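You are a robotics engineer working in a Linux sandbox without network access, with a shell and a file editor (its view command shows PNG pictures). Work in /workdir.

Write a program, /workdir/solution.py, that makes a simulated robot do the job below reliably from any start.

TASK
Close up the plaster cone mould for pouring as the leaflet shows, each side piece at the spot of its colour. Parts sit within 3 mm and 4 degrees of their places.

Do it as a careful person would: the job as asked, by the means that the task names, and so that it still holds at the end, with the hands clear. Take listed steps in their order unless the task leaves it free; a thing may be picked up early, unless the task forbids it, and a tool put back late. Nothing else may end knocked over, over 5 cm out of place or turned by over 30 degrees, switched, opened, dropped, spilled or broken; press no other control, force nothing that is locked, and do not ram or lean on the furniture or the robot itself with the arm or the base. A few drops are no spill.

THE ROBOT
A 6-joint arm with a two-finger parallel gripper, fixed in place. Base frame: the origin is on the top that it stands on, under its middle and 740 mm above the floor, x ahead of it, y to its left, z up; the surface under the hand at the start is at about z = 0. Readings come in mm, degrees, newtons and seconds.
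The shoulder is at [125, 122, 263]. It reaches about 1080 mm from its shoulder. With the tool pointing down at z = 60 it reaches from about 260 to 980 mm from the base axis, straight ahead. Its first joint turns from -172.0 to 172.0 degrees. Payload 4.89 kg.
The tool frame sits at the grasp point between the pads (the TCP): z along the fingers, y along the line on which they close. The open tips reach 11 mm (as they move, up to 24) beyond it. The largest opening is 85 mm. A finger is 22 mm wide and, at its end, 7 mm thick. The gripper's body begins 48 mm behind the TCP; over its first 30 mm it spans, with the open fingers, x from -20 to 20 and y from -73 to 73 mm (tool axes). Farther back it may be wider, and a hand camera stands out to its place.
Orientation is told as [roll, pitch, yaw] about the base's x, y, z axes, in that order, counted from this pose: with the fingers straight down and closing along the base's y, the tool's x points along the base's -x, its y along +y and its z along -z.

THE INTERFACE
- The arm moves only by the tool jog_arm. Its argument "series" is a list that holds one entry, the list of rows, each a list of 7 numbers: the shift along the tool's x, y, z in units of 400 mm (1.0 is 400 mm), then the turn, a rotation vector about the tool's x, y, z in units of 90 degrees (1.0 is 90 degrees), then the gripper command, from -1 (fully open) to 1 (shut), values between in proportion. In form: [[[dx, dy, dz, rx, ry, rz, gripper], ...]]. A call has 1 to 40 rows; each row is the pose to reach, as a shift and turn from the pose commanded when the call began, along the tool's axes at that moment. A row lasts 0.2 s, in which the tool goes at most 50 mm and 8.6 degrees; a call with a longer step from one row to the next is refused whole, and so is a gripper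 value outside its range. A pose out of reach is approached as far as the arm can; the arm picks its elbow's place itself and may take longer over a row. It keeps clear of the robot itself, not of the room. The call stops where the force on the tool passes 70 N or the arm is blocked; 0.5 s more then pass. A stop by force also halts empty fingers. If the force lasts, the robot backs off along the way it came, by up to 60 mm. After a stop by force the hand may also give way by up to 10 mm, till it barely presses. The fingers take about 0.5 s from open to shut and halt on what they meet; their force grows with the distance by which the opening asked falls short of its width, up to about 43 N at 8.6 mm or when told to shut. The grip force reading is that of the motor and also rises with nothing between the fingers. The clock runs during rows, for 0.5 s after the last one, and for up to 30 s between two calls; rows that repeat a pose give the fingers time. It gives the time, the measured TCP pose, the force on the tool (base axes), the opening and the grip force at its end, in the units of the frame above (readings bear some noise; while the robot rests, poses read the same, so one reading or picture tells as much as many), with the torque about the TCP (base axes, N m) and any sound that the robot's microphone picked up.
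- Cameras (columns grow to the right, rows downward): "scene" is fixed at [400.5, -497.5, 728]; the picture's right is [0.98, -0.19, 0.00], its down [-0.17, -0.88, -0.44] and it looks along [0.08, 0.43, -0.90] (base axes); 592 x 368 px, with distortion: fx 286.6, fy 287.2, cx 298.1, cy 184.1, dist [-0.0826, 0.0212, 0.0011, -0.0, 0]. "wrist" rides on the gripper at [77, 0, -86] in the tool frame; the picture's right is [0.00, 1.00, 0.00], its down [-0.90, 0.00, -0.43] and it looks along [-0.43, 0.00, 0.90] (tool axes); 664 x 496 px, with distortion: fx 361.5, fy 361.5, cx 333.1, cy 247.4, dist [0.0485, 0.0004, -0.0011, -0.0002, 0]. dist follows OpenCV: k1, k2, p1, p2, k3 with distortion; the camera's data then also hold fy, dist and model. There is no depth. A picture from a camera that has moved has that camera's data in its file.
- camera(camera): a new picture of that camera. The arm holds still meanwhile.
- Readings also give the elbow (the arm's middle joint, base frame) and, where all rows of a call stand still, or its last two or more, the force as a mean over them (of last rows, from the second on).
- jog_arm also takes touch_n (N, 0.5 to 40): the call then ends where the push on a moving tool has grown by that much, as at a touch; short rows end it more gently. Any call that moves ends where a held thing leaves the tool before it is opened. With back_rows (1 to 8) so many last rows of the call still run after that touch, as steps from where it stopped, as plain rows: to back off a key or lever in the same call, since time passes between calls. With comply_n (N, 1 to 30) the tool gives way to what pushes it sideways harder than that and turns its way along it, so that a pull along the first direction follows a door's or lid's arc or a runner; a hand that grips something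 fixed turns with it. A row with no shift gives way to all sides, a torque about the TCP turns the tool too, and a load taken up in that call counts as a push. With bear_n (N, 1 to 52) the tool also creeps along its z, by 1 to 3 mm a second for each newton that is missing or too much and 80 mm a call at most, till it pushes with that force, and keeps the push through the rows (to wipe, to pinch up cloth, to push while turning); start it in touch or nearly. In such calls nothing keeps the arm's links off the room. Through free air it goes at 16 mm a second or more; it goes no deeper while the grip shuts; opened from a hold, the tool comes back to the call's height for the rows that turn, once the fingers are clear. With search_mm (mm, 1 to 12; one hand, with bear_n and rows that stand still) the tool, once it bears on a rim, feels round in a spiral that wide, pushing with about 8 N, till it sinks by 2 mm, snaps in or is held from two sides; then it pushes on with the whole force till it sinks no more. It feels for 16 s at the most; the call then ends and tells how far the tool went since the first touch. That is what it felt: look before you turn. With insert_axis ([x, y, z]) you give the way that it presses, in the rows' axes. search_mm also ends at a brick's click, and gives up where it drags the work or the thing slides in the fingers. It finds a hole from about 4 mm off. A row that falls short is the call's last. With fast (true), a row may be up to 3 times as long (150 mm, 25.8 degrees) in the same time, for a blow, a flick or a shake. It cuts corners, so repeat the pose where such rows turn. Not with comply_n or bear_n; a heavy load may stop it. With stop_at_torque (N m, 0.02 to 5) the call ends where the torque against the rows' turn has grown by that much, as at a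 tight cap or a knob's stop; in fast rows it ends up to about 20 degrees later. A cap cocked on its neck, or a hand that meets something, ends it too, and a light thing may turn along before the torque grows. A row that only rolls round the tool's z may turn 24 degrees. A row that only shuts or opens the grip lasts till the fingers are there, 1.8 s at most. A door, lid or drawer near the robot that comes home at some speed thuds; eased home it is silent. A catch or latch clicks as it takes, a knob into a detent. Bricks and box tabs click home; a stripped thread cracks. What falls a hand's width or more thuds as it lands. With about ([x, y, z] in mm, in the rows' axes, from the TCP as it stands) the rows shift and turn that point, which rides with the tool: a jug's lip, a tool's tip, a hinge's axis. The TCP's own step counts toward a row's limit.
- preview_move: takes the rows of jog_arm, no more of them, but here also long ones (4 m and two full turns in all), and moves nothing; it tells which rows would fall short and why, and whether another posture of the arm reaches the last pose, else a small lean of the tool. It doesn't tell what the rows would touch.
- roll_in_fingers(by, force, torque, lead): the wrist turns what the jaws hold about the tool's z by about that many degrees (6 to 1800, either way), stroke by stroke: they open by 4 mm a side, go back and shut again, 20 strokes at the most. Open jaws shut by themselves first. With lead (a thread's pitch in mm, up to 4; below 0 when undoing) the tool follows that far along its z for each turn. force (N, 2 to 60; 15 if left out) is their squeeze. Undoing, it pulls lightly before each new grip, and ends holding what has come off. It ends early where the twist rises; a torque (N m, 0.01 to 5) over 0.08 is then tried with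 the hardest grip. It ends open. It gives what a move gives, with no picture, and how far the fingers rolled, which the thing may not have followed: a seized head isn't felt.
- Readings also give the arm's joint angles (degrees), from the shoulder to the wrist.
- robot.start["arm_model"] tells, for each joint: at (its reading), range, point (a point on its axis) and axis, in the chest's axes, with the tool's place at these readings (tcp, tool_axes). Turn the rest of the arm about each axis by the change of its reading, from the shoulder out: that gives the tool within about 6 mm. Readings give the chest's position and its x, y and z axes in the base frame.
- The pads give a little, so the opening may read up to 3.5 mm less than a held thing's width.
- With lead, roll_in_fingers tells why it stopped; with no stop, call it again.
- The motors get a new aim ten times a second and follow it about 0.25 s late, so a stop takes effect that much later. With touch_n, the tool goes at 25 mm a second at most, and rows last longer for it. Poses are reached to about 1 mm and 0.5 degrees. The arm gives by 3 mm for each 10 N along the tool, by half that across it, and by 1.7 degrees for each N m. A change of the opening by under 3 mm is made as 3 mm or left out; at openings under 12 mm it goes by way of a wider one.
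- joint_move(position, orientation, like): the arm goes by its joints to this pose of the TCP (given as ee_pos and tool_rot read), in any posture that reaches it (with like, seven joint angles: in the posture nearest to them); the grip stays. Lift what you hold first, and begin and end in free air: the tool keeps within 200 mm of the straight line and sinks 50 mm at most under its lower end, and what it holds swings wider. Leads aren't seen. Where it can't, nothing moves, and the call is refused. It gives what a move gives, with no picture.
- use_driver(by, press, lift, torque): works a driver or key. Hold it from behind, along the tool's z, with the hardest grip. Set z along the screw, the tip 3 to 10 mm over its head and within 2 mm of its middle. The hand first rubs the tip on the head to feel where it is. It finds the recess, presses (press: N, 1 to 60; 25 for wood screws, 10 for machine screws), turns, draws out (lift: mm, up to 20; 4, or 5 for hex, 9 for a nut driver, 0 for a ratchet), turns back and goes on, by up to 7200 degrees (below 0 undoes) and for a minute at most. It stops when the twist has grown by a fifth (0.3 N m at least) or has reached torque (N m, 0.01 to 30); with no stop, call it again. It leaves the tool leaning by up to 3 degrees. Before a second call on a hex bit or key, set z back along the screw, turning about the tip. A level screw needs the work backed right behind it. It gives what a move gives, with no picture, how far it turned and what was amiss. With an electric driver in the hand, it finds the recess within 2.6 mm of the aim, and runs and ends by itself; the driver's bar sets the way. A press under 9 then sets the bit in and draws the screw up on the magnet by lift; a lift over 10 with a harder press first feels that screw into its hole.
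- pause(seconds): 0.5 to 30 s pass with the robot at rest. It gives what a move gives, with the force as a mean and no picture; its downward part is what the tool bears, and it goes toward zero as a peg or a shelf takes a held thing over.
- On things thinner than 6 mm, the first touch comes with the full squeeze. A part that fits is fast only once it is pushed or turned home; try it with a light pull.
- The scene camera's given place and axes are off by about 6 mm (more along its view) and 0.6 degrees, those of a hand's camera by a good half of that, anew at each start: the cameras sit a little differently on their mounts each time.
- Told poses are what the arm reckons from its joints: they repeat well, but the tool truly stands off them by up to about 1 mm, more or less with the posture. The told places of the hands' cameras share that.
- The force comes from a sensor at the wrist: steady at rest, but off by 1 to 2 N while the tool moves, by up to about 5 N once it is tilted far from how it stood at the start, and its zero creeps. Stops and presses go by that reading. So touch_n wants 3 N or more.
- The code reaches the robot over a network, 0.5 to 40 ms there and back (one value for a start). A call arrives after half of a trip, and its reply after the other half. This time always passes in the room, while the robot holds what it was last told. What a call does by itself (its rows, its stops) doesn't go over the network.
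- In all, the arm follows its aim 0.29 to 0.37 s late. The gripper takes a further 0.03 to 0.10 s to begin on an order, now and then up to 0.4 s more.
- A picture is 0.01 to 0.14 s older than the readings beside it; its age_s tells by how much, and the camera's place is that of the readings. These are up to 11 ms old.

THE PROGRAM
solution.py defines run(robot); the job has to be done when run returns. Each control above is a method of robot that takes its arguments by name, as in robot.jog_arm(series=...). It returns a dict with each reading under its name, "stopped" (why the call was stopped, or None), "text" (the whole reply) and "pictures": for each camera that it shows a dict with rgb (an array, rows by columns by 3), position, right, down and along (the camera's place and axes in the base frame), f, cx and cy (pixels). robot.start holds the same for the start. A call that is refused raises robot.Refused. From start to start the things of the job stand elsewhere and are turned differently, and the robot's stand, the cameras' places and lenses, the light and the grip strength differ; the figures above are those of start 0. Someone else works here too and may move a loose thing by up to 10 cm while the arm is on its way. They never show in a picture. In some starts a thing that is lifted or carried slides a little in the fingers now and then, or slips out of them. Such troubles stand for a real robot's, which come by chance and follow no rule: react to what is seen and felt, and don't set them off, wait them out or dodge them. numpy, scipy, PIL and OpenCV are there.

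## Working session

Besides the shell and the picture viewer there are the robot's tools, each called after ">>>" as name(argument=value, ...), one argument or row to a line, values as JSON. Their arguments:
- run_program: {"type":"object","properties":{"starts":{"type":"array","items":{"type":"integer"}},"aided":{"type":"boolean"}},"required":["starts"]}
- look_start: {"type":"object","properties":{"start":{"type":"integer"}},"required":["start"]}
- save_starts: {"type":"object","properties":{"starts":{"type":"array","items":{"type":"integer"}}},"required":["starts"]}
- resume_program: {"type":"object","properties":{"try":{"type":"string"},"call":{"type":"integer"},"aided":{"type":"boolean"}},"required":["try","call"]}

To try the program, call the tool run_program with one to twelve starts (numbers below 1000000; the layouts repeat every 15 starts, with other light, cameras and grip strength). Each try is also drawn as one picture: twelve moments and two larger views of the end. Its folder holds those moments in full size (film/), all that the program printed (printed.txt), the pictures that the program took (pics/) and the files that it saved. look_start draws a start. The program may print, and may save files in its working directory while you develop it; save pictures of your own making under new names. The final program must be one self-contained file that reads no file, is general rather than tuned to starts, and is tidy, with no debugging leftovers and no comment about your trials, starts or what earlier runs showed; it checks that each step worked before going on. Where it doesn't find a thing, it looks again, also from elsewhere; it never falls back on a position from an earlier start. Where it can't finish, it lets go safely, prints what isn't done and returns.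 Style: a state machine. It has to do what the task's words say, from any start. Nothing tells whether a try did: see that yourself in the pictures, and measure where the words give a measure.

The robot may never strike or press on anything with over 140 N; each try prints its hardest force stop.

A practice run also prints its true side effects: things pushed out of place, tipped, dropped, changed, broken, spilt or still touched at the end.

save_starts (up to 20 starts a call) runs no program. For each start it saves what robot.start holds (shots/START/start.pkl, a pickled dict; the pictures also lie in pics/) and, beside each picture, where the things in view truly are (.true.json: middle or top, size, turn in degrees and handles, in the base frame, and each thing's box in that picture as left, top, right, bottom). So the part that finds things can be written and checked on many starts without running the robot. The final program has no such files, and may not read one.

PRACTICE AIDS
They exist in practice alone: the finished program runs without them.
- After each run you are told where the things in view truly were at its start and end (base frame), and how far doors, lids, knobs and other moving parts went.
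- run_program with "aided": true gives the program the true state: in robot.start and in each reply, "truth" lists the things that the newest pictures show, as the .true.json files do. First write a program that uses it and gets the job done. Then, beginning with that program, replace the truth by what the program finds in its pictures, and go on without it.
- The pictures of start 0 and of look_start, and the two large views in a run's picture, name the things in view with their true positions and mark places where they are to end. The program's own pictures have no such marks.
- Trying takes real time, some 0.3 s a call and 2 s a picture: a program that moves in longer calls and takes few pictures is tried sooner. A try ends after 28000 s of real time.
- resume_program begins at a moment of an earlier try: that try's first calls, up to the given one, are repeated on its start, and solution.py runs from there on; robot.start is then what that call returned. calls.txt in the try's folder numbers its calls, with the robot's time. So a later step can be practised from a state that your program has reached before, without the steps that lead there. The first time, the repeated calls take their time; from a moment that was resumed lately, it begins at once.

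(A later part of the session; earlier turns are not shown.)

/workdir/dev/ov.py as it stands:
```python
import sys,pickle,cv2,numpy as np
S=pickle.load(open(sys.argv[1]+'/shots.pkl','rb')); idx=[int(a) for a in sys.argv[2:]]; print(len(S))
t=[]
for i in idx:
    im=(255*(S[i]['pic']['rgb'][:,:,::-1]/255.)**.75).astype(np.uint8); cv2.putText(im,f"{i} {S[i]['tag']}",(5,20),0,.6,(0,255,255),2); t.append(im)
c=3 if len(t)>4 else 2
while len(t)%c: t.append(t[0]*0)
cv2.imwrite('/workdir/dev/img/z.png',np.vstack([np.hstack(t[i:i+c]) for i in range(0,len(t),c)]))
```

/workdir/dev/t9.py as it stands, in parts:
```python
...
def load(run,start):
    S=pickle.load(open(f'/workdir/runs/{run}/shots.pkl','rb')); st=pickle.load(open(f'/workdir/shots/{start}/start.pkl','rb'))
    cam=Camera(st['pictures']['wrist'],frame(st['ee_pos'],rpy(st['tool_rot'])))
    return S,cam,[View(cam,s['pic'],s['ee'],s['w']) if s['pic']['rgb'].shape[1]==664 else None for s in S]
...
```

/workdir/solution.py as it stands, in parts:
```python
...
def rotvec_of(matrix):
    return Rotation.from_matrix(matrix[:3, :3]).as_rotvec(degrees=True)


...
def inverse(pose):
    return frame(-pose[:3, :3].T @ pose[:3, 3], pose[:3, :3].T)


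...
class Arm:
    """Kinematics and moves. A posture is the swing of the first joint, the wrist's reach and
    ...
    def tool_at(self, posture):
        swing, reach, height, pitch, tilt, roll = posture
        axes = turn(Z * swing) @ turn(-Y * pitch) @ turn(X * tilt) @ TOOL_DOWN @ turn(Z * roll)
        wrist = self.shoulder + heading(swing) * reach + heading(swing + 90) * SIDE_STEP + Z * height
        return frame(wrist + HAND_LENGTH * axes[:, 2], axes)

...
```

View /workdir/dev/img/z.png

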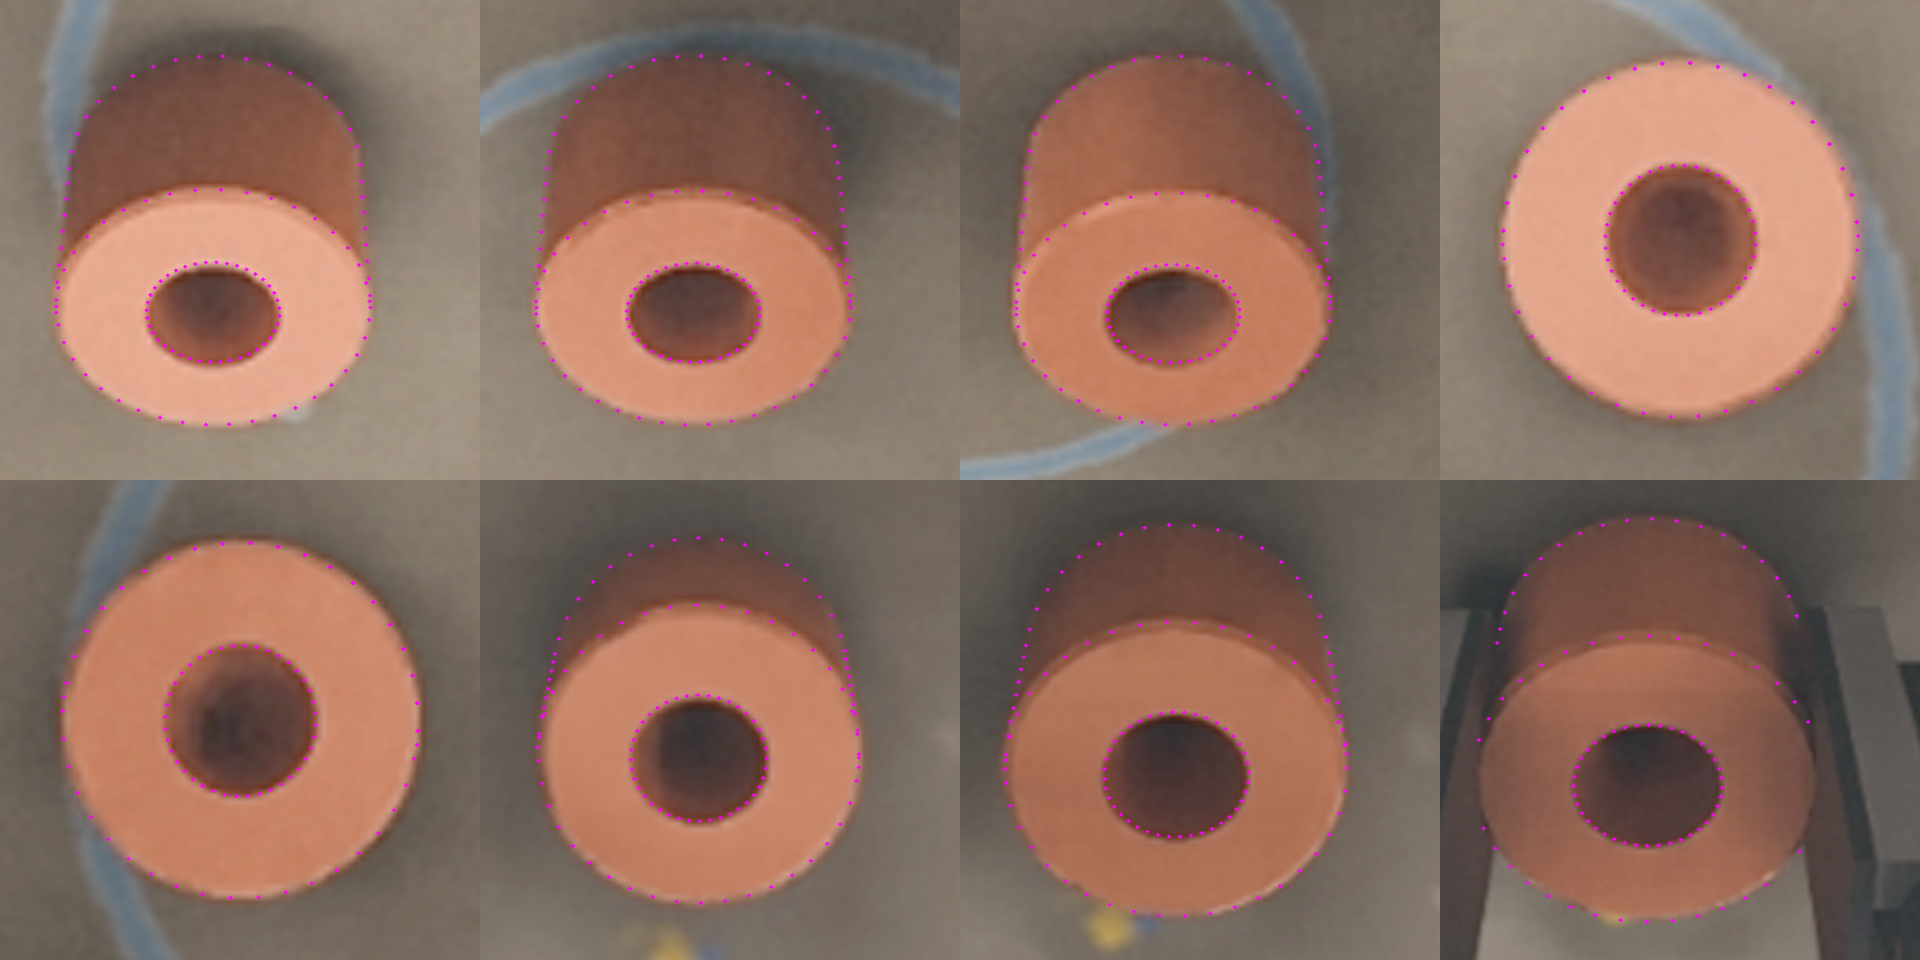

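>>> run_program(
  starts=[1,16,31,3],
  aided=true,
)

```text
start 1: the program ran to its end; ended at 364 s after 273 calls; force stops 0; side effects: cm green on the floor; picture: runs/011_start1/film.png
truly, at the start (base frame, mm): mould foot middle [532.0, 31.0, 18.0], turned -60.0 degrees; mould tip insert middle [759.0, 230.0, 12.0], turned 133.0 degrees; red spotted mould piece middle [355.0, -22.0, 48.0], turned 95.0 degrees; blue spotted mould piece middle [715.0, 102.0, 48.0], turned 80.0 degrees; yellow spotted mould piece middle [572.0, 258.0, 48.0], turned 122.0 degrees; green spotted mould piece middle [523.0, -179.0, 48.0], turned 72.0 degrees; mould hoop middle [301.0, -191.0, 9.0], turned 4.0 degrees; mould cover middle [714.0, 331.0, 18.0], turned 6.0 degrees; pouring funnel middle [844.0, 194.0, 31.0], turned 180.0 degrees; leaflet middle [385.0, 317.0, 133.0], turned 38.0 degrees; drilled block middle [805.0, 155.0, 16.0], turned 64.0 degrees
truly, at the end (base frame, mm): mould foot middle [532.0, 31.0, 18.0], turned -60.0 degrees; mould tip insert middle [759.0, 230.0, 12.0], turned 133.0 degrees; red spotted mould piece middle [355.0, -22.0, 48.0], turned 95.0 degrees; blue spotted mould piece middle [716.0, 102.0, 48.0], turned 81.0 degrees; yellow spotted mould piece middle [572.0, 259.0, 48.0], turned 122.0 degrees; mould hoop middle [301.0, -191.0, 9.0], turned 4.0 degrees; mould cover middle [714.0, 331.0, 18.0], turned 6.0 degrees; pouring funnel middle [844.0, 194.0, 31.0], turned 180.0 degrees
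[0.  0.1 0. ] [0.89 0.76] 32.8
    up [-0.   0.   0.1] [-0.  0.  0.] [0.86 0.76] 32.8
    there [0.8 0.2 6.4] [-0.7  1.2  0.3] [0.82 0.78] 30.2
    back [-0.   0.1 -0. ] [-0.1 -0.  -0.2] [0.89 0.78] 30.2
== blue 10 60 True 36.0 44.2 177.0
    gripped [0.2 0.6 0.1] [ 0.1 -0.1 -0.2] [0.87 0.77] 36.0
    lifted [-0.   0.   0.1] [0. 0. 0.] [0.85 0.77] 36.0
    up [-0.  0.  0.] [-0.  0.  0.] [0.81 0.77] 36.0
    there [ 0.  -0.1  0. ] [0.2 0.1 0.2] [0.81 0.77] 36.0
    back [ 0.   0.1 -0. ] [-0.1 -0.1 -0.2] [0.86 0.77] 36.0
== yellow 0 69 True 33.1 44.5 213.1
    gripped [ 0.6 -0.4 -0.1] [ 0.2 -0.1 -0.6] [0.81 0.79] 33.1
    lifted [-0.   0.   0.1] [ 0.  0. -0.] [0.82 0.79] 33.1
    up [-0. -0. -0.] [ 0.  0. -0.] [0.79 0.79] 33.1
    there [-0.  -0.  -0.1] [ 0.  -0.   0.1] [0.71 0.78] 33.1
    back [ 0.1  0.  -0. ] [-0.  -0.1  0. ] [0.8  0.79] 33.1
== yellow 10 69 True 32.8 44.8 242.4
    gripped [-0.1  0.7  0.7] [ 0.1  0.  -0.4] [0.76 0.8 ] 32.8
    lifted [ 0.  0. -0.] [ 0.  0. -0.] [0.77 0.8 ] 32.8
    up [ 0.  -0.  -0.1] [-0.  -0.  -0.1] [0.71 0.79] 32.8
    there [-0.  0. -0.] [ 0.  -0.1  0.1] [0.78 0.79] 32.8
    back [0.1 0.3 5.9] [-1.  -0.2  0.2] [0.75 0.8 ] 30.2
== yellow 10 60 True 36.0 44.8 273.4
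    gripped [0.2 0.3 0.8] [ 0.  -0.  -0.1] [0.78 0.81] 36.0
    lifted [ 0.1 -0.  -0.2] [ 0.  -0.  -0.1] [0.76 0.81] 36.0
    up [-0. -0.  0.] [ 0.  0. -0.] [0.7  0.81] 36.0
    there [-0.   0.  -0.1] [-0.  -0.   0.1] [0.76 0.81] 36.0
    back [-0.   0.   0.2] [-0.  0.  0.] [0.78 0.81] 36.0
== green 0 69 True 33.1 44.3 307.8
    gripped [-0.1 -0.4  0.3] [-0. -0. -0.] [0.87 0.77] 33.1
    lifted [0.  0.  0.1] [-0.   0.1 -0.1] [0.87 0.77] 33.1
    up [-0. -0. -0.] [ 0. -0.  0.] [0.88 0.77] 33.1
    there [ 0.2  0.  -0.3] [ 0.  -0.1  0.2] [0.79 0.77] 33.1
    back [-0.2 -0.   0.2] [-0.   0.  -0.1] [0.89 0.77] 33.1
== green 10 69 True 32.8 44.5 333.2
    gripped [-0.1 -0.4  0.3] [-0.1 -0.   0.2] [0.88 0.75] 32.8
    lifted [-0.   0.   0.1] [ 0.   0.1 -0. ] [0.89 0.74] 32.8
    up [-0.1  0.   0.1] [-0.   0.1 -0. ] [0.86 0.74] 32.8
    there [ 0.2 -0.  -0.6] [ 0.1 -0.2  0.3] [0.85 0.75] 32.8
    back [-0.2  0.   0.5] [-0.1  0.1 -0.1] [0.89 0.75] 32.8
== green 10 60 True 36.4 44.5 358.8
    gripped [ 0.  -1.5  0.8] [-0.   0.1  0. ] [0.86 0.71] 36.4
    lifted [-0.  0.  0.] [-0.1  0.  -0. ] [0.9  0.71] 36.4
    up [ 0. -0. -0.] [0. 0. 0.] [0.86 0.71] 36.4
   !! stopped in row 5: the held thing left the tool; the commanded pose is now the measured one
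    LOST 362.8

start 16: the program ran to its end; ended at 370 s after 281 calls; force stops 0; side effects: none; picture: runs/011_start16/film.png
truly, at the start (base frame, mm): mould foot middle [532.0, 31.0, 18.0], turned -60.0 degrees; mould tip insert middle [759.0, 231.0, 12.0], turned 133.0 degrees; red spotted mould piece middle [355.0, -22.0, 48.0], turned 95.0 degrees; blue spotted mould piece middle [715.0, 102.0, 48.0], turned 80.0 degrees; yellow spotted mould piece middle [572.0, 258.0, 48.0], turned 122.0 degrees; green spotted mould piece middle [523.0, -179.0, 48.0], turned 72.0 degrees; mould hoop middle [302.0, -191.0, 9.0], turned 4.0 degrees; mould cover middle [714.0, 331.0, 18.0], turned 6.0 degrees; pouring funnel middle [843.0, 195.0, 31.0], turned 180.0 degrees; leaflet middle [385.0, 317.0, 133.0], turned 38.0 degrees
truly, at the end (base frame, mm): mould foot middle [532.0, 31.0, 18.0], turned -60.0 degrees; mould tip insert middle [759.0, 231.0, 12.0], turned 133.0 degrees; red spotted mould piece middle [355.0, -21.0, 48.0], turned 95.0 degrees; blue spotted mould piece middle [703.0, 35.0, 48.0], turned 80.0 degrees; yellow spotted mould piece middle [573.0, 258.0, 48.0], turned 122.0 degrees; green spotted mould piece middle [523.0, -178.0, 48.0], turned 71.0 degrees; mould hoop middle [302.0, -191.0, 9.0], turned 4.0 degrees; mould cover middle [714.0, 331.0, 18.0], turned 6.0 degrees; pouring funnel middle [843.0, 195.0, 31.0], turned 180.0 degrees; drilled block middle [805.0, 155.0, 16.0], turned 64.0 degrees
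-0.  -0. ] [0.83 0.77] 32.4
    up [-0.  0.  0.] [-0.  0. -0.] [0.79 0.77] 32.4
    there [ 0.  -0.1 -0.1] [ 0.1 -0.   0.2] [0.84 0.77] 32.4
    back [-0.   0.1  0. ] [-0.1  0.  -0.1] [0.86 0.77] 32.4
== blue 10 60 True 36.4 44.6 172.4
    gripped [0.7 0.7 0.4] [ 0.2  0.1 -0.3] [0.86 0.74] 36.4
    lifted [ 0.1 -0.  -0. ] [-0.  0. -0.] [0.82 0.74] 36.4
    up [-0.  0.  0.] [0. 0. 0.] [0.83 0.74] 36.4
    there [-0.  -0.1  0. ] [ 0.1 -0.1  0.2] [0.85 0.74] 36.4
    back [ 0.1  0.1 -0. ] [-0.1  0.  -0.2] [0.85 0.74] 36.4
== yellow 0 69 True 32.9 45.0 207.9
    gripped [-0.3  0.4  0.1] [ 0.   0.1 -0.1] [0.84 0.8 ] 32.9
    lifted [ 0. -0.  0.] [0. 0. 0.] [0.85 0.8 ] 32.9
    up [ 0.   0.  -0.1] [-0. -0. -0.] [0.78 0.8 ] 32.9
    there [-0.2 -0.   0.2] [0.1 0.1 0. ] [0.72 0.8 ] 32.9
    back [ 0.1  0.  -0.1] [-0.  -0.1  0. ] [0.85 0.8 ] 32.9
== yellow 10 69 True 32.4 44.5 236.8
    gripped [-0.3  0.8  0.8] [ 0.2  0.2 -0.2] [0.74 0.81] 32.4
    lifted [ 0.1 -0.  -0.1] [ 0.  0. -0.] [0.72 0.81] 32.4
    up [ 0.1  0.  -0.1] [-0.   0.  -0.2] [0.62 0.8 ] 32.4
    there [ 0.  -0.  -0.1] [-0.  -0.1  0.1] [0.72 0.8 ] 32.4
    back [-0.1  0.   0.3] [0.  0.1 0. ] [0.75 0.81] 32.4
== yellow 10 60 True 35.5 44.5 267.2
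    gripped [0.  1.1 0.9] [ 0.1  0.1 -0.3] [0.76 0.78] 35.5
    lifted [ 0.2 -0.  -0.2] [-0.  -0.1 -0. ] [0.74 0.78] 35.5
    up [-0.1  0.   0.2] [0.  0.1 0. ] [0.68 0.78] 35.5
    there [ 0.1 -0.  -0.3] [ 0.  -0.1 -0.1] [0.75 0.78] 35.5
    back [-0.1  0.   0.3] [0.  0.1 0. ] [0.75 0.78] 35.5
== green 0 69 True 33.1 45.3 301.2
    gripped [ 0.  -0.7  0.3] [-0.   0.2 -0.2] [0.83 0.77] 33.1
    lifted [0. 0. 0.] [-0.   0.  -0.1] [0.86 0.77] 33.1
    up [ 0. -0. -0.] [-0. -0.  0.] [0.89 0.77] 33.1
    there [ 0.1 -0.  -0.2] [ 0.  -0.1  0.1] [0.78 0.77] 33.1
    back [-0.1 -0.   0.2] [-0.   0.1 -0.1] [0.86 0.77] 33.1
== green 10 69 True 32.9 44.5 326.1
    gripped [0.  0.2 0.5] [-0.2  0.3  0.3] [0.83 0.75] 32.9
    lifted [ 0.  0. -0.] [-0. -0.  0.] [0.87 0.75] 32.9
    up [ 0.  -0.  -0.1] [0.  0.  0.1] [0.85 0.75] 32.9
    there [ 0.2 -0.  -0.5] [ 0.  -0.2  0.2] [0.83 0.74] 32.9
    back [-0.3  0.   0.6] [-0.1  0.2 -0.2] [0.86 0.75] 32.9
== green 10 60 True 36.0 44.6 351.6
    gripped [ 0.3 -0.4  0.5] [-0.1  0.2  0.1] [0.88 0.71] 36.0
    lifted [-0.  0.  0.] [-0. -0. -0.] [0.89 0.71] 36.0
    up [ 0. -0. -0.] [-0.  0. -0.] [0.87 0.71] 36.0
    there [ 0.3 -0.  -0.6] [ 0.1 -0.3  0.2] [0.79 0.71] 36.0
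    back [-0.3  0.   0.6] [-0.1  0.3 -0.2] [0.89 0.71] 36.0

start 31: the program ran to its end; ended at 309 s after 239 calls; force stops 0; side effects: none; picture: runs/011_start31/film.png
truly, at the start (base frame, mm): mould foot middle [532.0, 31.0, 18.0], turned -60.0 degrees; mould tip insert middle [759.0, 230.0, 12.0], turned 133.0 degrees; red spotted mould piece middle [355.0, -22.0, 48.0], turned 95.0 degrees; blue spotted mould piece middle [715.0, 102.0, 48.0], turned 80.0 degrees; yellow spotted mould piece middle [572.0, 258.0, 48.0], turned 122.0 degrees; green spotted mould piece middle [523.0, -179.0, 48.0], turned 72.0 degrees; mould hoop middle [301.0, -191.0, 9.0], turned 4.0 degrees; mould cover middle [714.0, 331.0, 18.0], turned 6.0 degrees; pouring funnel middle [844.0, 194.0, 31.0], turned 180.0 degrees
truly, at the end (base frame, mm): mould foot middle [532.0, 31.0, 18.0], turned -60.0 degrees; mould tip insert middle [759.0, 230.0, 12.0], turned 133.0 degrees; red spotted mould piece middle [353.0, -21.0, 48.0], turned 96.0 degrees; blue spotted mould piece middle [730.0, 91.0, 25.0], turned -118.0 degrees; yellow spotted mould piece middle [573.0, 259.0, 48.0], turned 122.0 degrees; green spotted mould piece middle [523.0, -179.0, 48.0], turned 71.0 degrees; mould hoop middle [301.0, -191.0, 9.0], turned 4.0 degrees; mould cover middle [714.0, 331.0, 18.0], turned 6.0 degrees; pouring funnel middle [844.0, 194.0, 31.0], turned 180.0 degrees; drilled block middle [805.0, 155.0, 16.0], turned 64.0 degrees
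0.86 0.76] 33.1
    lifted [ 0.4 -0.5  2.4] [ 1.6  0.5 -0.1] [0.88 0.78] 33.1
   !! stopped in row 2: the held thing left the tool; the commanded pose is now the measured one
    LOST 112.5
== blue 10 69 True 32.4 27.7 120.1
    gripped [0.1 0.8 0.5] [0.3 0.1 0.3] [0.84 0.76] 32.4
    lifted [0.  0.  0.1] [-0.   0.1  0. ] [0.86 0.76] 32.4
    up [-0.1  0.   0.1] [-0.  0.  0.] [0.79 0.76] 32.4
   !! stopped in row 15: the held thing left the tool; the commanded pose is now the measured one
    LOST 126.3
blue lies
== yellow 0 69 True 33.1 27.8 141.9
    gripped [0.7 1.2 0.3] [ 0.2 -0.1  0.3] [0.79 0.79] 33.1
    lifted [ 0. -0.  0.] [0.  0.1 0. ] [0.77 0.79] 33.1
    up [ 0.   0.  -0.1] [-0.  -0.1  0. ] [0.75 0.79] 33.1
    there [-0.2 -0.1  0.3] [0.1 0.2 0. ] [0.69 0.79] 33.1
    back [ 0.2  0.1 -0.3] [-0.1 -0.2 -0. ] [0.78 0.79] 33.1
== yellow 10 69 True 32.4 27.8 173.2
    gripped [0.1 0.9 1.1] [ 0.5  0.2 -0.3] [0.73 0.79] 32.4
    lifted [ 0. -0.  0.] [ 0.   0.  -0.1] [0.71 0.78] 32.4
    up [ 0.  -0.  -0.1] [-0.  -0.   0.1] [0.64 0.78] 32.4
    there [-0.  -0.  -0.1] [ 0.  -0.1  0. ] [0.7  0.79] 32.4
    back [0.  0.  0.1] [-0.   0.  -0.1] [0.73 0.78] 32.4
== yellow 10 60 True 35.9 28.1 204.8
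    gripped [0.1 1.  0.8] [ 0.4  0.1 -0.3] [0.74 0.77] 35.9
    lifted [ 0.1 -0.  -0.1] [ 0.  0. -0.] [0.74 0.77] 35.9
    up [ 0.   0.  -0.1] [-0.  -0.  -0.1] [0.69 0.77] 35.9
    there [-0.  -0.1 -0. ] [ 0.1 -0.1  0.2] [0.69 0.76] 35.9
    back [ 0.5 -0.1  5. ] [ 0.6 -0.2  0.4] [0.73 0.78] 33.9
== green 0 69 True 33.5 28.5 239.0
    gripped [ 0.4 -0.2  0.5] [-0.3  0.1  1. ] [0.83 0.77] 33.5
    lifted [-0.  0.  0.] [-0.  0. -0.] [0.86 0.77] 33.5
    up [-0. -0.  0.] [ 0.  0. -0.] [0.88 0.77] 33.5
    there [0.5 1.2 1.4] [-4.   0.5 -0. ] [0.7  0.79] 32.8
    back [-0.3 -0.   0.6] [-0.   0.3 -0.1] [0.83 0.81] 32.8
== green 10 69 True 32.8 27.7 264.4
    gripped [-0.2 -0.4  0.7] [-0.2  0.2  0.2] [0.82 0.76] 32.8
    lifted [0. 0. 0.] [-0.1 -0.  -0. ] [0.85 0.76] 32.8
    up [ 0. -0.  0.] [0.  0.1 0.1] [0.84 0.76] 32.8
    there [0.4 0.  4.6] [-0.1 -0.7 -0.1] [0.81 0.78] 30.8
    back [-0.2  0.1  0.4] [-0.1  0.1 -0.3] [0.85 0.78] 30.8
== green 10 60 True 36.7 27.7 290.1
    gripped [-0.4 -0.1  0.5] [-0.1  0.2 -0. ] [0.83 0.68] 36.7
    lifted [-0.  0.  0.] [-0.1  0.   0. ] [0.87 0.68] 36.7
    up [ 0.1 -0.  -0.1] [ 0.  -0.   0.1] [0.85 0.68] 36.7
    there [ 0.2 -0.  -0.4] [ 0.  -0.3  0.2] [0.78 0.72] 36.7
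    back [-0.3  0.   0.5] [-0.1  0.3 -0.2] [0.87 0.68] 36.7

start 3: the program ran to its end; ended at 262 s after 238 calls; force stops 0; side effects: cm green on the floor; picture: runs/011_start3/film.png
truly, at the start (base frame, mm): mould foot middle [284.0, 296.0, 18.0], turned -84.0 degrees; mould tip insert middle [416.0, 544.0, 12.0], turned 46.0 degrees; red spotted mould piece middle [319.0, 124.0, 48.0], turned -137.0 degrees; blue spotted mould piece middle [310.0, 505.0, 48.0], turned -27.0 degrees; yellow spotted mould piece middle [194.0, 570.0, 48.0], turned -92.0 degrees; green spotted mould piece middle [450.0, 242.0, 48.0], turned 16.0 degrees; mould hoop middle [256.0, -19.0, 9.0], turned 155.0 degrees; mould cover middle [255.0, 760.0, 18.0], turned -51.0 degrees; pouring funnel middle [440.0, 462.0, 31.0], turned -173.0 degrees; leaflet middle [-20.0, 434.0, 133.0], turned 96.0 degrees; drilled block middle [385.0, 670.0, 16.0], turned 90.0 degrees
truly, at the end (base frame, mm): mould foot middle [284.0, 296.0, 18.0], turned -84.0 degrees; mould tip insert middle [416.0, 544.0, 12.0], turned 46.0 degrees; red spotted mould piece middle [348.0, 41.0, 31.0], turned 174.0 degrees; blue spotted mould piece middle [310.0, 504.0, 48.0], turned -27.0 degrees; yellow spotted mould piece middle [193.0, 570.0, 48.0], turned -91.0 degrees; green spotted mould piece middle [533.0, -429.0, -714.0], turned 29.0 degrees; mould hoop middle [255.0, -24.0, 9.0], turned 154.0 degrees; mould cover middle [255.0, 760.0, 18.0], turned -51.0 degrees; pouring funnel middle [440.0, 462.0, 31.0], turned -173.0 degrees
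3  0.1] [0.89 0.79] 32.4
    lifted [0. 0. 0.] [0. 0. 0.] [0.88 0.79] 32.4
    up [-0.  0. -0.] [-0.  0. -0.] [0.88 0.79] 32.4
    there [-0.1  0.   5.3] [ 0.2 -0.5 -0.4] [0.82 0.8 ] 30.4
    back [ 0.1 -0.2 -0.1] [ 0.3 -0.   0.1] [0.9 0.8] 30.4
== blue 10 60 True 35.5 43.3 128.5
    gripped [-0.4 -0.1  1.5] [-0.1  0.4  0.3] [0.87 0.77] 35.5
    lifted [ 0.   0.  -0.1] [-0. -0.  0.] [0.88 0.77] 35.5
    up [-0.   0.   0.1] [-0.  0. -0.] [0.87 0.77] 35.5
    there [-0.1  0.   0.1] [-0.1  0.  -0.1] [0.85 0.77] 35.5
    back [ 0.4 -0.1  2.2] [ 0.  -0.2 -0.2] [0.87 0.78] 34.8
== yellow 0 69 True 32.9 43.5 150.6
    gripped [-0.5 -0.4  1.2] [-0.1  0.3  0.1] [0.82 0.83] 32.9
    lifted [ 0.1  0.  -0.1] [-0.   0.1  0. ] [0.83 0.83] 32.9
    up [-0.   0.  -0.1] [-0.  -0.1 -0. ] [0.78 0.83] 32.9
    there [-0. -0.  0.] [-0. -0. -0.] [0.75 0.83] 32.9
    back [ 0.  -0.   0.1] [0.  0.1 0. ] [0.81 0.83] 32.9
== yellow 10 69 True 32.4 43.8 172.1
    gripped [-0.1 -0.4  1.5] [-0.2  0.4  0. ] [0.77 0.83] 32.4
    lifted [-0.   0.   0.1] [-0.  0. -0.] [0.74 0.82] 32.4
    up [-0.   0.1 -0. ] [-0.1 -0.1 -0. ] [0.75 0.82] 32.4
    there [ 0.  -0.1 -0.1] [ 0.1 -0.  -0.1] [0.78 0.82] 32.4
    back [ 0.1 -0.  -0. ] [0.  0.1 0.1] [0.75 0.83] 32.4
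== yellow 10 60 True 35.5 44.0 193.3
    gripped [-0.3 -0.   1.4] [-0.1  0.2  0.4] [0.75 0.85] 35.5
    lifted [-0.   0.   0.1] [-0.   0.1 -0. ] [0.75 0.85] 35.5
    up [-0. -0. -0.] [-0. -0.  0.] [0.74 0.85] 35.5
    there [-0.1  0.   0.1] [-0.1  0.  -0.1] [0.78 0.81] 35.5
    back [ 0.1 -0.1 -0.1] [ 0.1 -0.   0.2] [0.73 0.85] 35.5
== green 0 69 True 33.1 43.7 217.3
    gripped [-0.2  1.2  0.7] [0.1 0.3 0.1] [0.77 0.85] 33.1
    lifted [0. 0. 0.] [-0.   0.1 -0. ] [0.78 0.85] 33.1
    up [-0.1  0.   0. ] [ 0. -0. -0.] [0.73 0.85] 33.1
    there [-0.1 -0.8  1. ] [2.4 0.  0.1] [0.82 0.86] 32.9
    back [ 0.1 -0.  -0.1] [ 0. -0.  0.] [0.78 0.85] 32.9
== green 10 69 True 32.4 43.5 241.4
    gripped [-0.  -0.3  1.1] [ 0.2  0.3 -0.6] [0.83 0.83] 32.4
   !! stopped in row 3: the held thing left the tool; the commanded pose is now the measured one
    LOST 243.0
== green 10 60 True 36.4 43.5 251.0
    gripped [-0.4  1.3  0.9] [ 0.5  0.5 -0. ] [0.83 0.8 ] 36.4
    lifted [-0.  0.  0.] [ 0.  -0.  -0.1] [0.79 0.8 ] 36.4
    up [-0.1 -0.1  0.1] [ 0.1 -0.   0.1] [0.7 0.8] 36.4
    there [-0.   0.1 -0. ] [-0.1 -0.  -0.1] [0.87 0.8 ] 36.4
   !! stopped in row 13: the held thing left the tool; the commanded pose is now the measured one
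    LOST 261.3
```

```bash
cd /workdir && cat > dev/slips.py <<'E'
import sys,re,numpy as np
for d in sys.argv[1:]:
    print('#',d); line=''
    for l in open(d+'/printed.txt'):
        if l.startswith('=='): print(line); line=l.strip()
        elif re.match(r'\s+(gripped|lifted|up|there|back|h\d+)',l):
            v=[float(x) for x in re.findall(r'-?\d+\.?\d*',l[l.index('['):])]
            if (np.linalg.norm(v[:3])>1.2 and 'gripped' not in l) or np.linalg.norm(v[3:6])>1.2: line+=f' | {l.split()[0]} {v[:3]} {v[3:6]} w{v[-1]}'
        elif '!!' in l or 'LOST' in l or 'lies' in l: line+=' | '+l.strip()[:50]
    print(line)
E
python dev/slips.py runs/011_start{1,16,31,3}; grep -n -i "left" runs/011_start*/calls.txt | cut -c1-260; head -c 1500 runs/011_start1/calls.txt
```

```text
# runs/011_start1

== red 0 69 True 33.5 44.4 27.5 | there [-0.2, 1.4, 2.5] [-4.2, 0.1, -0.2] w32.8
== red 10 69 True 0.0 32.8 54.5 | lifted [-5.3, 3.5, 11.9] [0.2, -4.4, -5.7] w0.0 | up [3.2, -1.5, 4.4] [-2.0, 7.1, 4.6] w0.0 | there [-1.2, -2.2, 4.1] [3.1, -1.2, -5.7] w0.0 | back [1.6, 2.6, 9.5] [-0.3, 0.1, -0.2] w0.0
== red 10 60 True 0.0 31.9 82.1 | lifted [1.9, 1.1, 10.1] [-0.0, 2.6, 0.2] w0.0 | up [-3.4, -0.6, 5.1] [-1.8, -0.5, -0.0] w0.0 | there [-7.1, 2.3, 1.4] [0.2, -4.7, -5.3] w0.0 | back [0.6, 2.4, 9.3] [-0.3, 0.4, 0.1] w0.0
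== blue 0 69 True 33.1 44.9 112.0
== blue 10 69 True 32.8 44.6 144.0 | there [0.8, 0.2, 6.4] [-0.7, 1.2, 0.3] w30.2
== blue 10 60 True 36.0 44.2 177.0
== yellow 0 69 True 33.1 44.5 213.1
== yellow 10 69 True 32.8 44.8 242.4 | back [0.1, 0.3, 5.9] [-1.0, -0.2, 0.2] w30.2
== yellow 10 60 True 36.0 44.8 273.4
== green 0 69 True 33.1 44.3 307.8
== green 10 69 True 32.8 44.5 333.2
== green 10 60 True 36.4 44.5 358.8 | !! stopped in row 5: the held thing left the tool; | LOST 362.8
# runs/011_start16

== red 0 69 True 33.6 44.2 26.9
== red 10 69 True 0.0 32.3 53.0 | lifted [-0.3, 3.9, 18.2] [-2.0, 1.8, -3.2] w0.0 | up [-1.8, -0.3, 2.9] [-0.2, 0.5, -0.5] w0.0 | there [-8.1, -2.3, 1.4] [-2.0, -11.0, 5.8] w0.0 | back [-1.2, 2.4, 9.1] [-0.1, -0.2, -0.0] w0.0
== red 10 60 True 0.0 31.9 79.7 | lifted [0.4, 3.8, 14.8] [-2.2, 2.4, -4.6] w0.0 | up [-1.2, -2.8, 4.0] [-0.3, -0.8, 2.8] w0.0 | there [2.4, -1.1, 1.1] [5.2, -0.4, -8.4] w0.0 | back [1.5, 1.9, 9.9] [-0.0, 0.1, -0.2] w0.0
== blue 0 69 True 33.1 44.8 108.5
== blue 10 69 True 32.4 44.6 139.8
== blue 10 60 True 36.4 44.6 172.4
== yellow 0 69 True 32.9 45.0 207.9
== yellow 10 69 True 32.4 44.5 236.8
== yellow 10 60 True 35.5 44.5 267.2
== green 0 69 True 33.1 45.3 301.2
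== green 10 69 True 32.9 44.5 326.1
== green 10 60 True 36.0 44.6 351.6
# runs/011_start31

== red 0 69 True 33.5 27.8 27.3 | back [0.7, 2.1, 2.8] [-6.3, 0.4, 0.1] w32.4
== red 10 69 True 0.0 21.4 54.0 | lifted [-4.3, 3.0, 9.5] [-0.2, -4.2, -6.5] w0.0 | up [-0.1, -0.3, 0.8] [1.1, 0.4, -5.7] w0.0 | there [5.4, -1.3, 4.7] [2.6, 3.5, -1.0] w0.0 | back [-0.2, 1.7, 10.4] [-0.1, 0.2, 0.2] w0.0
== red 10 60 True 0.0 22.9 80.8 | lifted [-4.8, 3.2, 9.6] [-0.2, -4.0, -6.2] w0.0 | up [4.4, -3.4, 2.4] [-3.3, 5.1, 5.1] w0.0 | there [-1.4, -0.9, 2.8] [5.4, 0.7, -8.4] w0.0 | back [1.4, 0.4, 10.0] [0.2, 0.2, 0.1] w0.0
== blue 0 69 True 33.1 28.4 110.1 | lifted [0.4, -0.5, 2.4] [1.6, 0.5, -0.1] w33.1 | !! stopped in row 2: the held thing left the tool; | LOST 112.5
== blue 10 69 True 32.4 27.7 120.1 | !! stopped in row 15: the held thing left the tool | LOST 126.3 | blue lies
== yellow 0 69 True 33.1 27.8 141.9
== yellow 10 69 True 32.4 27.8 173.2
== yellow 10 60 True 35.9 28.1 204.8 | back [0.5, -0.1, 5.0] [0.6, -0.2, 0.4] w33.9
== green 0 69 True 33.5 28.5 239.0 | there [0.5, 1.2, 1.4] [-4.0, 0.5, -0.0] w32.8
== green 10 69 True 32.8 27.7 264.4 | there [0.4, 0.0, 4.6] [-0.1, -0.7, -0.1] w30.8
== green 10 60 True 36.7 27.7 290.1
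# runs/011_start3

== red 0 69 True 33.6 43.4 29.6
== red 10 69 True 32.9 43.7 50.9
== red 10 60 True 34.4 44.2 72.1 | !! stopped in row 3: the held thing left the tool; | LOST 74.7
== blue 0 69 True 33.1 42.9 84.6
== blue 10 69 True 32.4 44.3 106.5 | there [-0.1, 0.0, 5.3] [0.2, -0.5, -0.4] w30.4
== blue 10 60 True 35.5 43.3 128.5 | back [0.4, -0.1, 2.2] [0.0, -0.2, -0.2] w34.8
== yellow 0 69 True 32.9 43.5 150.6
== yellow 10 69 True 32.4 43.8 172.1
== yellow 10 60 True 35.5 44.0 193.3
== green 0 69 True 33.1 43.7 217.3 | there [-0.1, -0.8, 1.0] [2.4, 0.0, 0.1] w32.9
== green 10 69 True 32.4 43.5 241.4 | !! stopped in row 3: the held thing left the tool; | LOST 243.0
== green 10 60 True 36.4 43.5 251.0 | !! stopped in row 13: the held thing left the tool | LOST 261.3
1 4.9 s jog_arm
2 5.8 s jog_arm
3 5.8 s camera
4 9.2 s jog_arm
5 10.0 s jog_arm
6 10.1 s camera
7 13.6 s jog_arm
8 14.5 s jog_arm
9 14.5 s camera
10 17.7 s jog_arm
11 18.6 s jog_arm
12 18.6 s camera
13 22.0 s jog_arm
14 22.9 s jog_arm
15 22.9 s camera
16 23.9 s jog_arm
17 26.0 s jog_arm
18 27.5 s jog_arm
19 27.5 s camera
20 28.9 s jog_arm
21 28.9 s camera
22 30.2 s jog_arm
23 30.2 s camera
24 34.8 s jog_arm
25 35.7 s jog_arm
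26 36.6 s jog_arm
27 36.6 s camera
28 41.1 s jog_arm
29 42.0 s jog_arm
30 42.9 s jog_arm
31 44.2 s jog_arm
32 44.2 s camera
33 46.1 s jog_arm
34 47.6 s jog_arm
35 48.7 s jog_arm
36 50.0 s jog_arm
37 50.9 s jog_arm
38 50.9 s camera
39 51.9 s jog_arm
40 52.8 s jog_arm
41 54.5 s jog_arm
42 54.5 s camera
43 55.8 s jog_arm
44 55.8 s camera
45 57.1 s jog_arm
46 57.2 s camera
47 62.2 s jog_arm
48 63.1 s jog_arm
49 64.0 s jog_arm
50 64.0 s camera
51 69.4 s jog_arm
52 70.3 s jog_arm
53 71.2 s jog_arm
54 72.4 s jog_arm
55 72.5 s camera
56 73.6 s jog_arm
57 75.3 s jog_arm
58 76.4 s jog_arm
59 77.7 s jog_arm
60 78.6 s jog_arm
61 78.6 s camera
62 79.5 s jog_arm
63 80.4 s jog_arm
64 82.1 s jog_arm
65 82.2 s camera
66 83.5 s jog_arm
67 83.5 s camera
68 84.9 s jog_arm
69 84.9 s camera
70 89.9 s jog_arm
71 90.8 s jog_arm
72 91.7 s jog_arm
73 91.7 s camera
74 96.6 s jog_arm
75 97.5 s jog_arm
76 98.8 s jog_arm
77 98.8 s camera
78 100.0 s jog_arm
79 101.7 s jog_arm
80 102.8 s jog_arm
81 106.5 s jog_arm
82 107.4 s jog_arm
83 107.4 s camera
84 108.3 s jog_arm
85 110.5 s jog_ar
```

View /workdir/runs/011_start3/film.png

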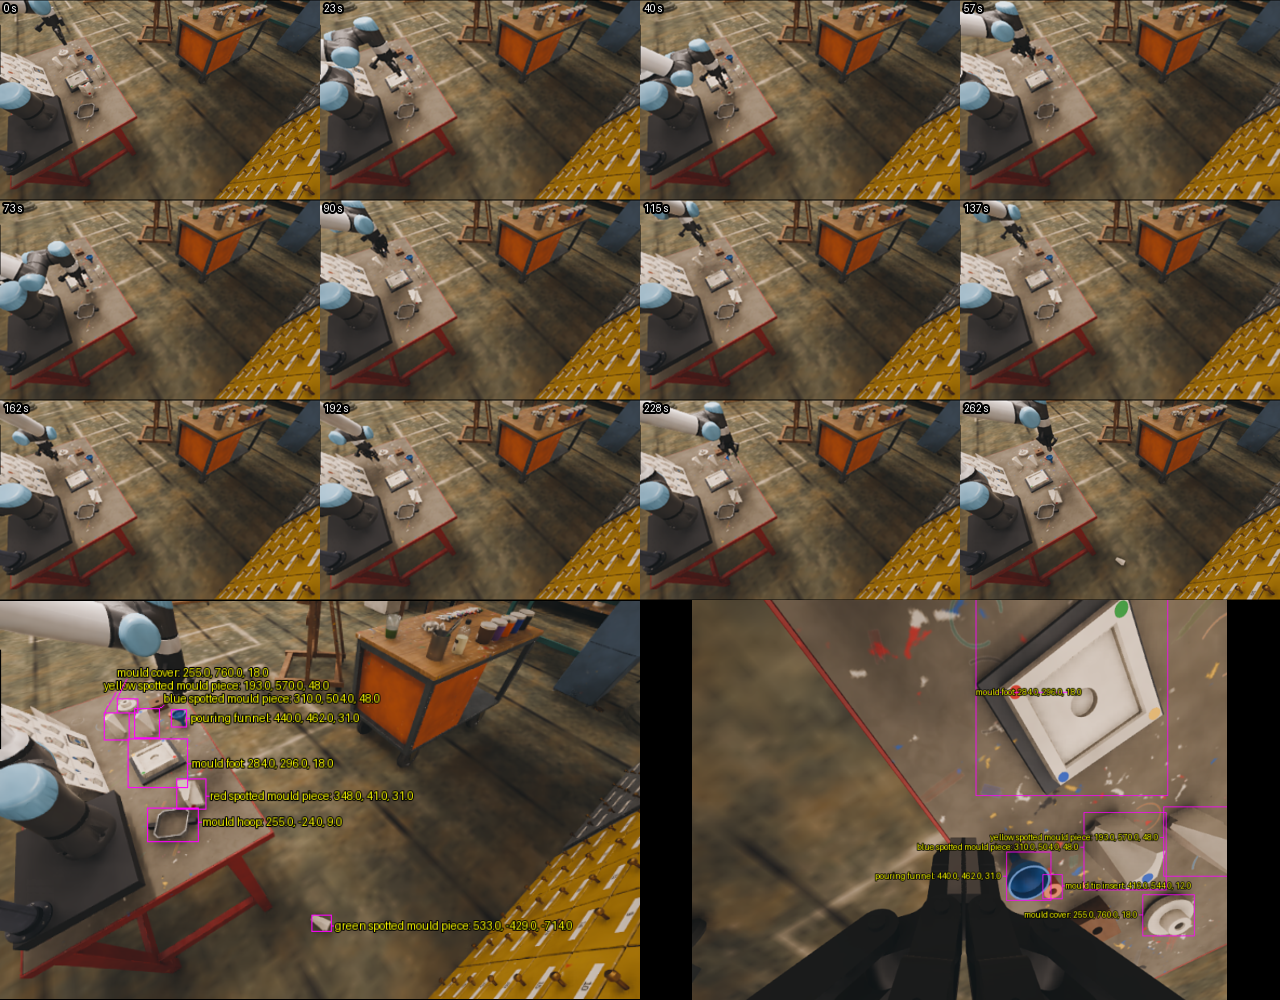

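```bash
cd /workdir && python dev/ov.py runs/011_start16 10 11 12 16; python - <<'E'
import pickle
S=pickle.load(open('/workdir/runs/011_start16/shots.pkl','rb'))
for i in (4,5,10,11,12): print(i,S[i]['ee'],S[i]['w'],[ (t['centre'],t['yaw']) for t in S[i]['truth'] if 'red' in t['name']])
E
```

```text
76
4 [345.7 -17.8 138.5] 52.0 [([355.0, -22.0, 48.0], 95.0)]
5 [345.2 -17.4  91. ] 33.6 [([355.0, -22.0, 48.0], 95.0)]
10 [342.6 -14.  148.5] 51.1 [([355.0, -21.0, 48.0], 95.0)]
11 [341.9 -13.9 142. ] 0.0 [([355.0, -21.0, 48.0], 95.0)]
12 [341.5 -13.8 171.6] 0.0 [([355.0, -21.0, 48.0], 95.0)]
```

View /workdir/dev/img/z.png

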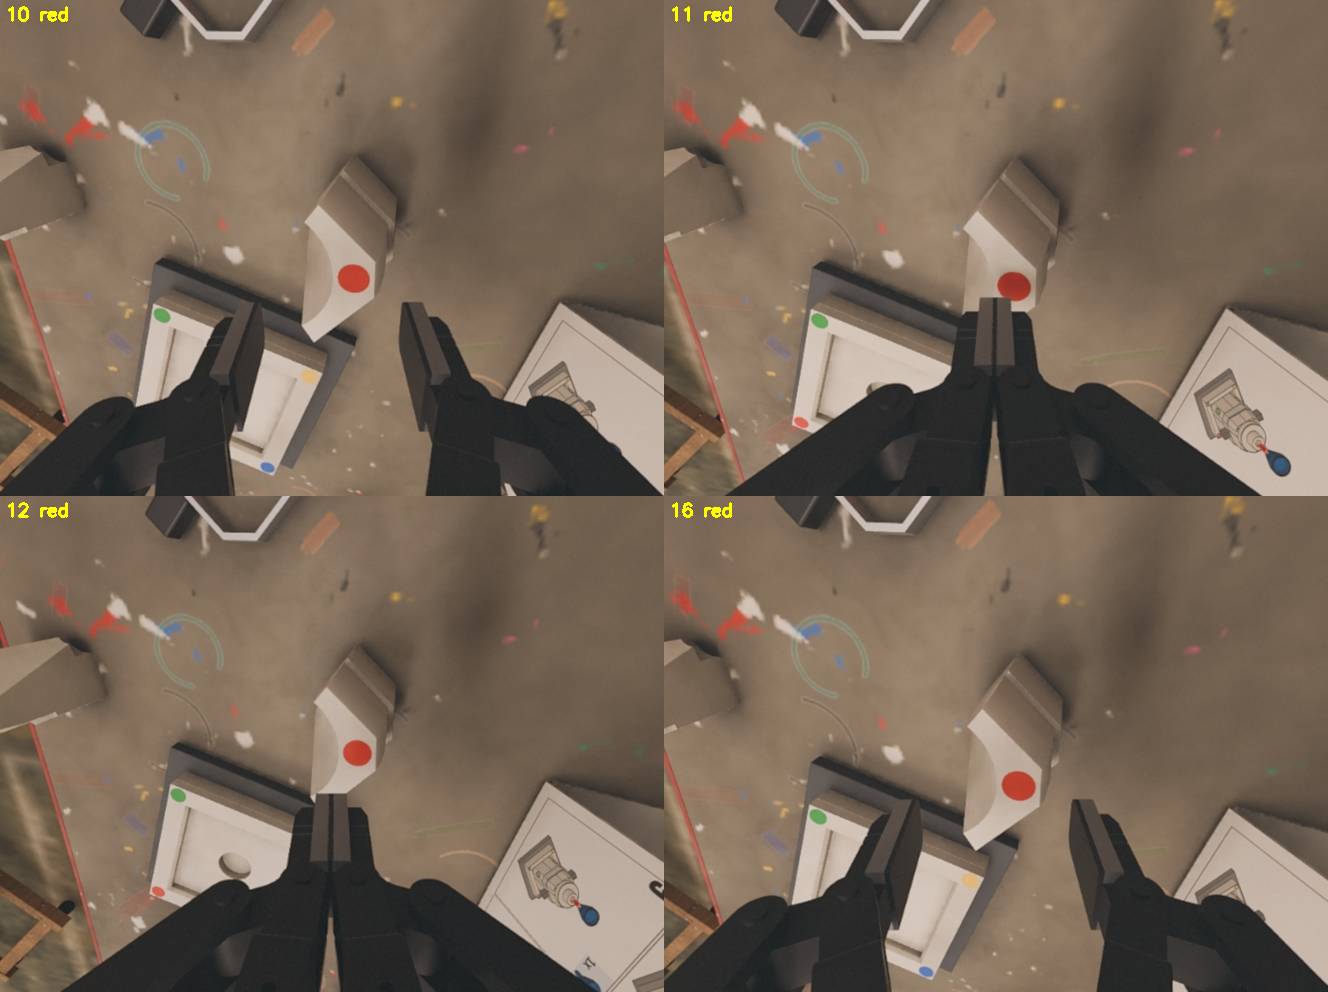

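```bash
cd /workdir && cat > dev/job3.py <<'E'
def run(robot):
    arm=Arm(robot); here=inverse(arm.tool); first=True
    def feasible(postures):
        nonlocal first
        rows=[]
        for p in postures:
            s=here@arm.tool_at(p); rows.append([*(s[:3,3]/400).tolist(),*(rotvec_of(s)/90).tolist(),-1.])
        r=robot.preview_move(series=[rows])
        if first: print(r); first=False
        return r['text']
    import pickle; out=[]
    for tilt in (0,30,-30,60,-60):
        for pitch in (-60,-40,-20,0,20,40,60):
            for height in (-100,0,80,200,400):
              for roll in ((0,90,-90,170) if tilt==0 else (0,)):
                ps=[np.array([-20,r,height,pitch,tilt,roll]) for r in range(420,90,-10)]
                out.append((tilt,pitch,height,roll,feasible(ps)))
    pickle.dump(out,open('out.pkl','wb'))
E
cat src/*.py dev/job3.py > solution.py
```

```text
(no output)
```

>>> run_program(
  starts=[1],
  aided=true,
)

```text
start 1: the program ran to its end; ended at 7 s after 280 calls; force stops 0; side effects: none; picture: runs/012_start1/film.png
truly, at the start (base frame, mm): mould foot middle [532.0, 31.0, 18.0], turned -60.0 degrees; mould tip insert middle [759.0, 230.0, 12.0], turned 133.0 degrees; red spotted mould piece middle [355.0, -22.0, 48.0], turned 95.0 degrees; blue spotted mould piece middle [715.0, 102.0, 48.0], turned 80.0 degrees; yellow spotted mould piece middle [572.0, 258.0, 48.0], turned 122.0 degrees; green spotted mould piece middle [523.0, -179.0, 48.0], turned 72.0 degrees; mould hoop middle [301.0, -191.0, 9.0], turned 4.0 degrees; mould cover middle [714.0, 331.0, 18.0], turned 6.0 degrees; pouring funnel middle [844.0, 194.0, 31.0], turned 180.0 degrees; leaflet middle [385.0, 317.0, 133.0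], turned 38.0 degrees; drilled block middle [805.0, 155.0, 16.0], turned 64.0 degrees
truly, at the end (base frame, mm): mould foot middle [532.0, 31.0, 18.0], turned -60.0 degrees; mould tip insert middle [759.0, 230.0, 12.0], turned 133.0 degrees; red spotted mould piece middle [355.0, -22.0, 48.0], turned 95.0 degrees; blue spotted mould piece middle [715.0, 102.0, 48.0], turned 80.0 degrees; yellow spotted mould piece middle [572.0, 258.0, 48.0], turned 122.0 degrees; green spotted mould piece middle [523.0, -179.0, 48.0], turned 72.0 degrees; mould hoop middle [301.0, -191.0, 9.0], turned 4.0 degrees; mould cover middle [714.0, 331.0, 18.0], turned 6.0 degrees; pouring funnel middle [844.0, 194.0, 31.0], turned 180.0 degrees; leaflet middle [385.0, 317.0, 133.0], turned 38.0 degrees; drilled block middle [805.0, 155.0, 16.0], turned 64.0 degrees
{'stopped': None, 'text': "would fall short: row 17, 18, 19, 20, 21, 22, 23, 24, 25, 26, 27, 28, 29, 30, 31, 32, 33 (row 17: the arm would meet the robot's body; short by 4.0 mm and 0.0 degrees; no clear posture reaches the last pose from here)", 'would fall short': "row 17, 18, 19, 20, 21, 22, 23, 24, 25, 26, 27, 28, 29, 30, 31, 32, 33 (row 17: the arm would meet the robot's body; short by 4.0 mm and 0.0 degrees; no clear posture reaches the last pose from here)", 'truth': [{'name': 'mould foot', 'centre': [532.0, 31.0, 18.0], 'size': [170.0, 170.0, 36.0], 'yaw': -60.0, 'tilt': 0, 'foot_top_z': [0.0, 36.0]}, {'name': 'mould tip insert', 'centre': [759.0, 230.0, 12.0], 'size': [30.0, 30.0, 24.0], 'yaw': 133.0, 'tilt': 0, 'foot_top_z': [0.0, 24.0]}, {'name': 'red spotted mould piece', 'centre': [355.0, -22.0, 48.0], 'size': [55.0, 62.0, 95.0], 'yaw': 95.0, 'tilt': 0, 'foot_top_z': [0.0, 95.0]}, {'name': 'blue spotted mould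 piece', 'centre': [715.0, 102.0, 48.0], 'size': [49.0, 60.0, 95.0], 'yaw': 80.0, 'tilt': 0, 'foot_top_z': [0.0, 95.0]}, {'name': 'yellow spotted mould piece', 'centre': [572.0, 258.0, 48.0], 'size': [49.0, 48.0, 95.0], 'yaw': 122.0, 'tilt': 0, 'foot_top_z': [0.0, 95.0]}, {'name': 'green spotted mould piece', 'centre': [523.0, -179.0, 48.0], 'size': [55.0, 48.0, 95.0], 'yaw': 72.0, 'tilt': 0, 'foot_top_z': [0.0, 95.0]}, {'name': 'mould hoop', 'centre': [301.0, -191.0, 9.0], 'size': [156.0, 102.0, 18.0], 'yaw': 4.0, 'tilt': 0, 'foot_top_z': [0.0, 18.0]}, {'name': 'mould cover', 'centre': [714.0, 331.0, 18.0], 'size': [88.0, 88.0, 36.0], 'yaw': 6.0, 'tilt': 0, 'foot_top_z': [0.0, 36.0]}, {'name': 'pouring funnel', 'centre': [844.0, 194.0, 31.0], 'size': [58.0, 55.0, 62.0], 'yaw': 180.0, 'tilt': 0, 'foot_top_z': [0.0, 62.0]}, {'name': 'leaflet', 'centre': [385.0, 317.0, 133.0], 'size': [420.0, 193.0, 265.0], 'yaw': 38.0, 'tilt': 0, 'foot_top_z': [0.0, 265.0]}, {'name': 'drilled block', 'centre': [805.0, 155.0, 16.0], 'size': [70.0, 70.0, 32.0], 'yaw': 64.0, 'tilt': 0, 'foot_top_z': [0.0, 32.0]}], 'pictures': {}}
```

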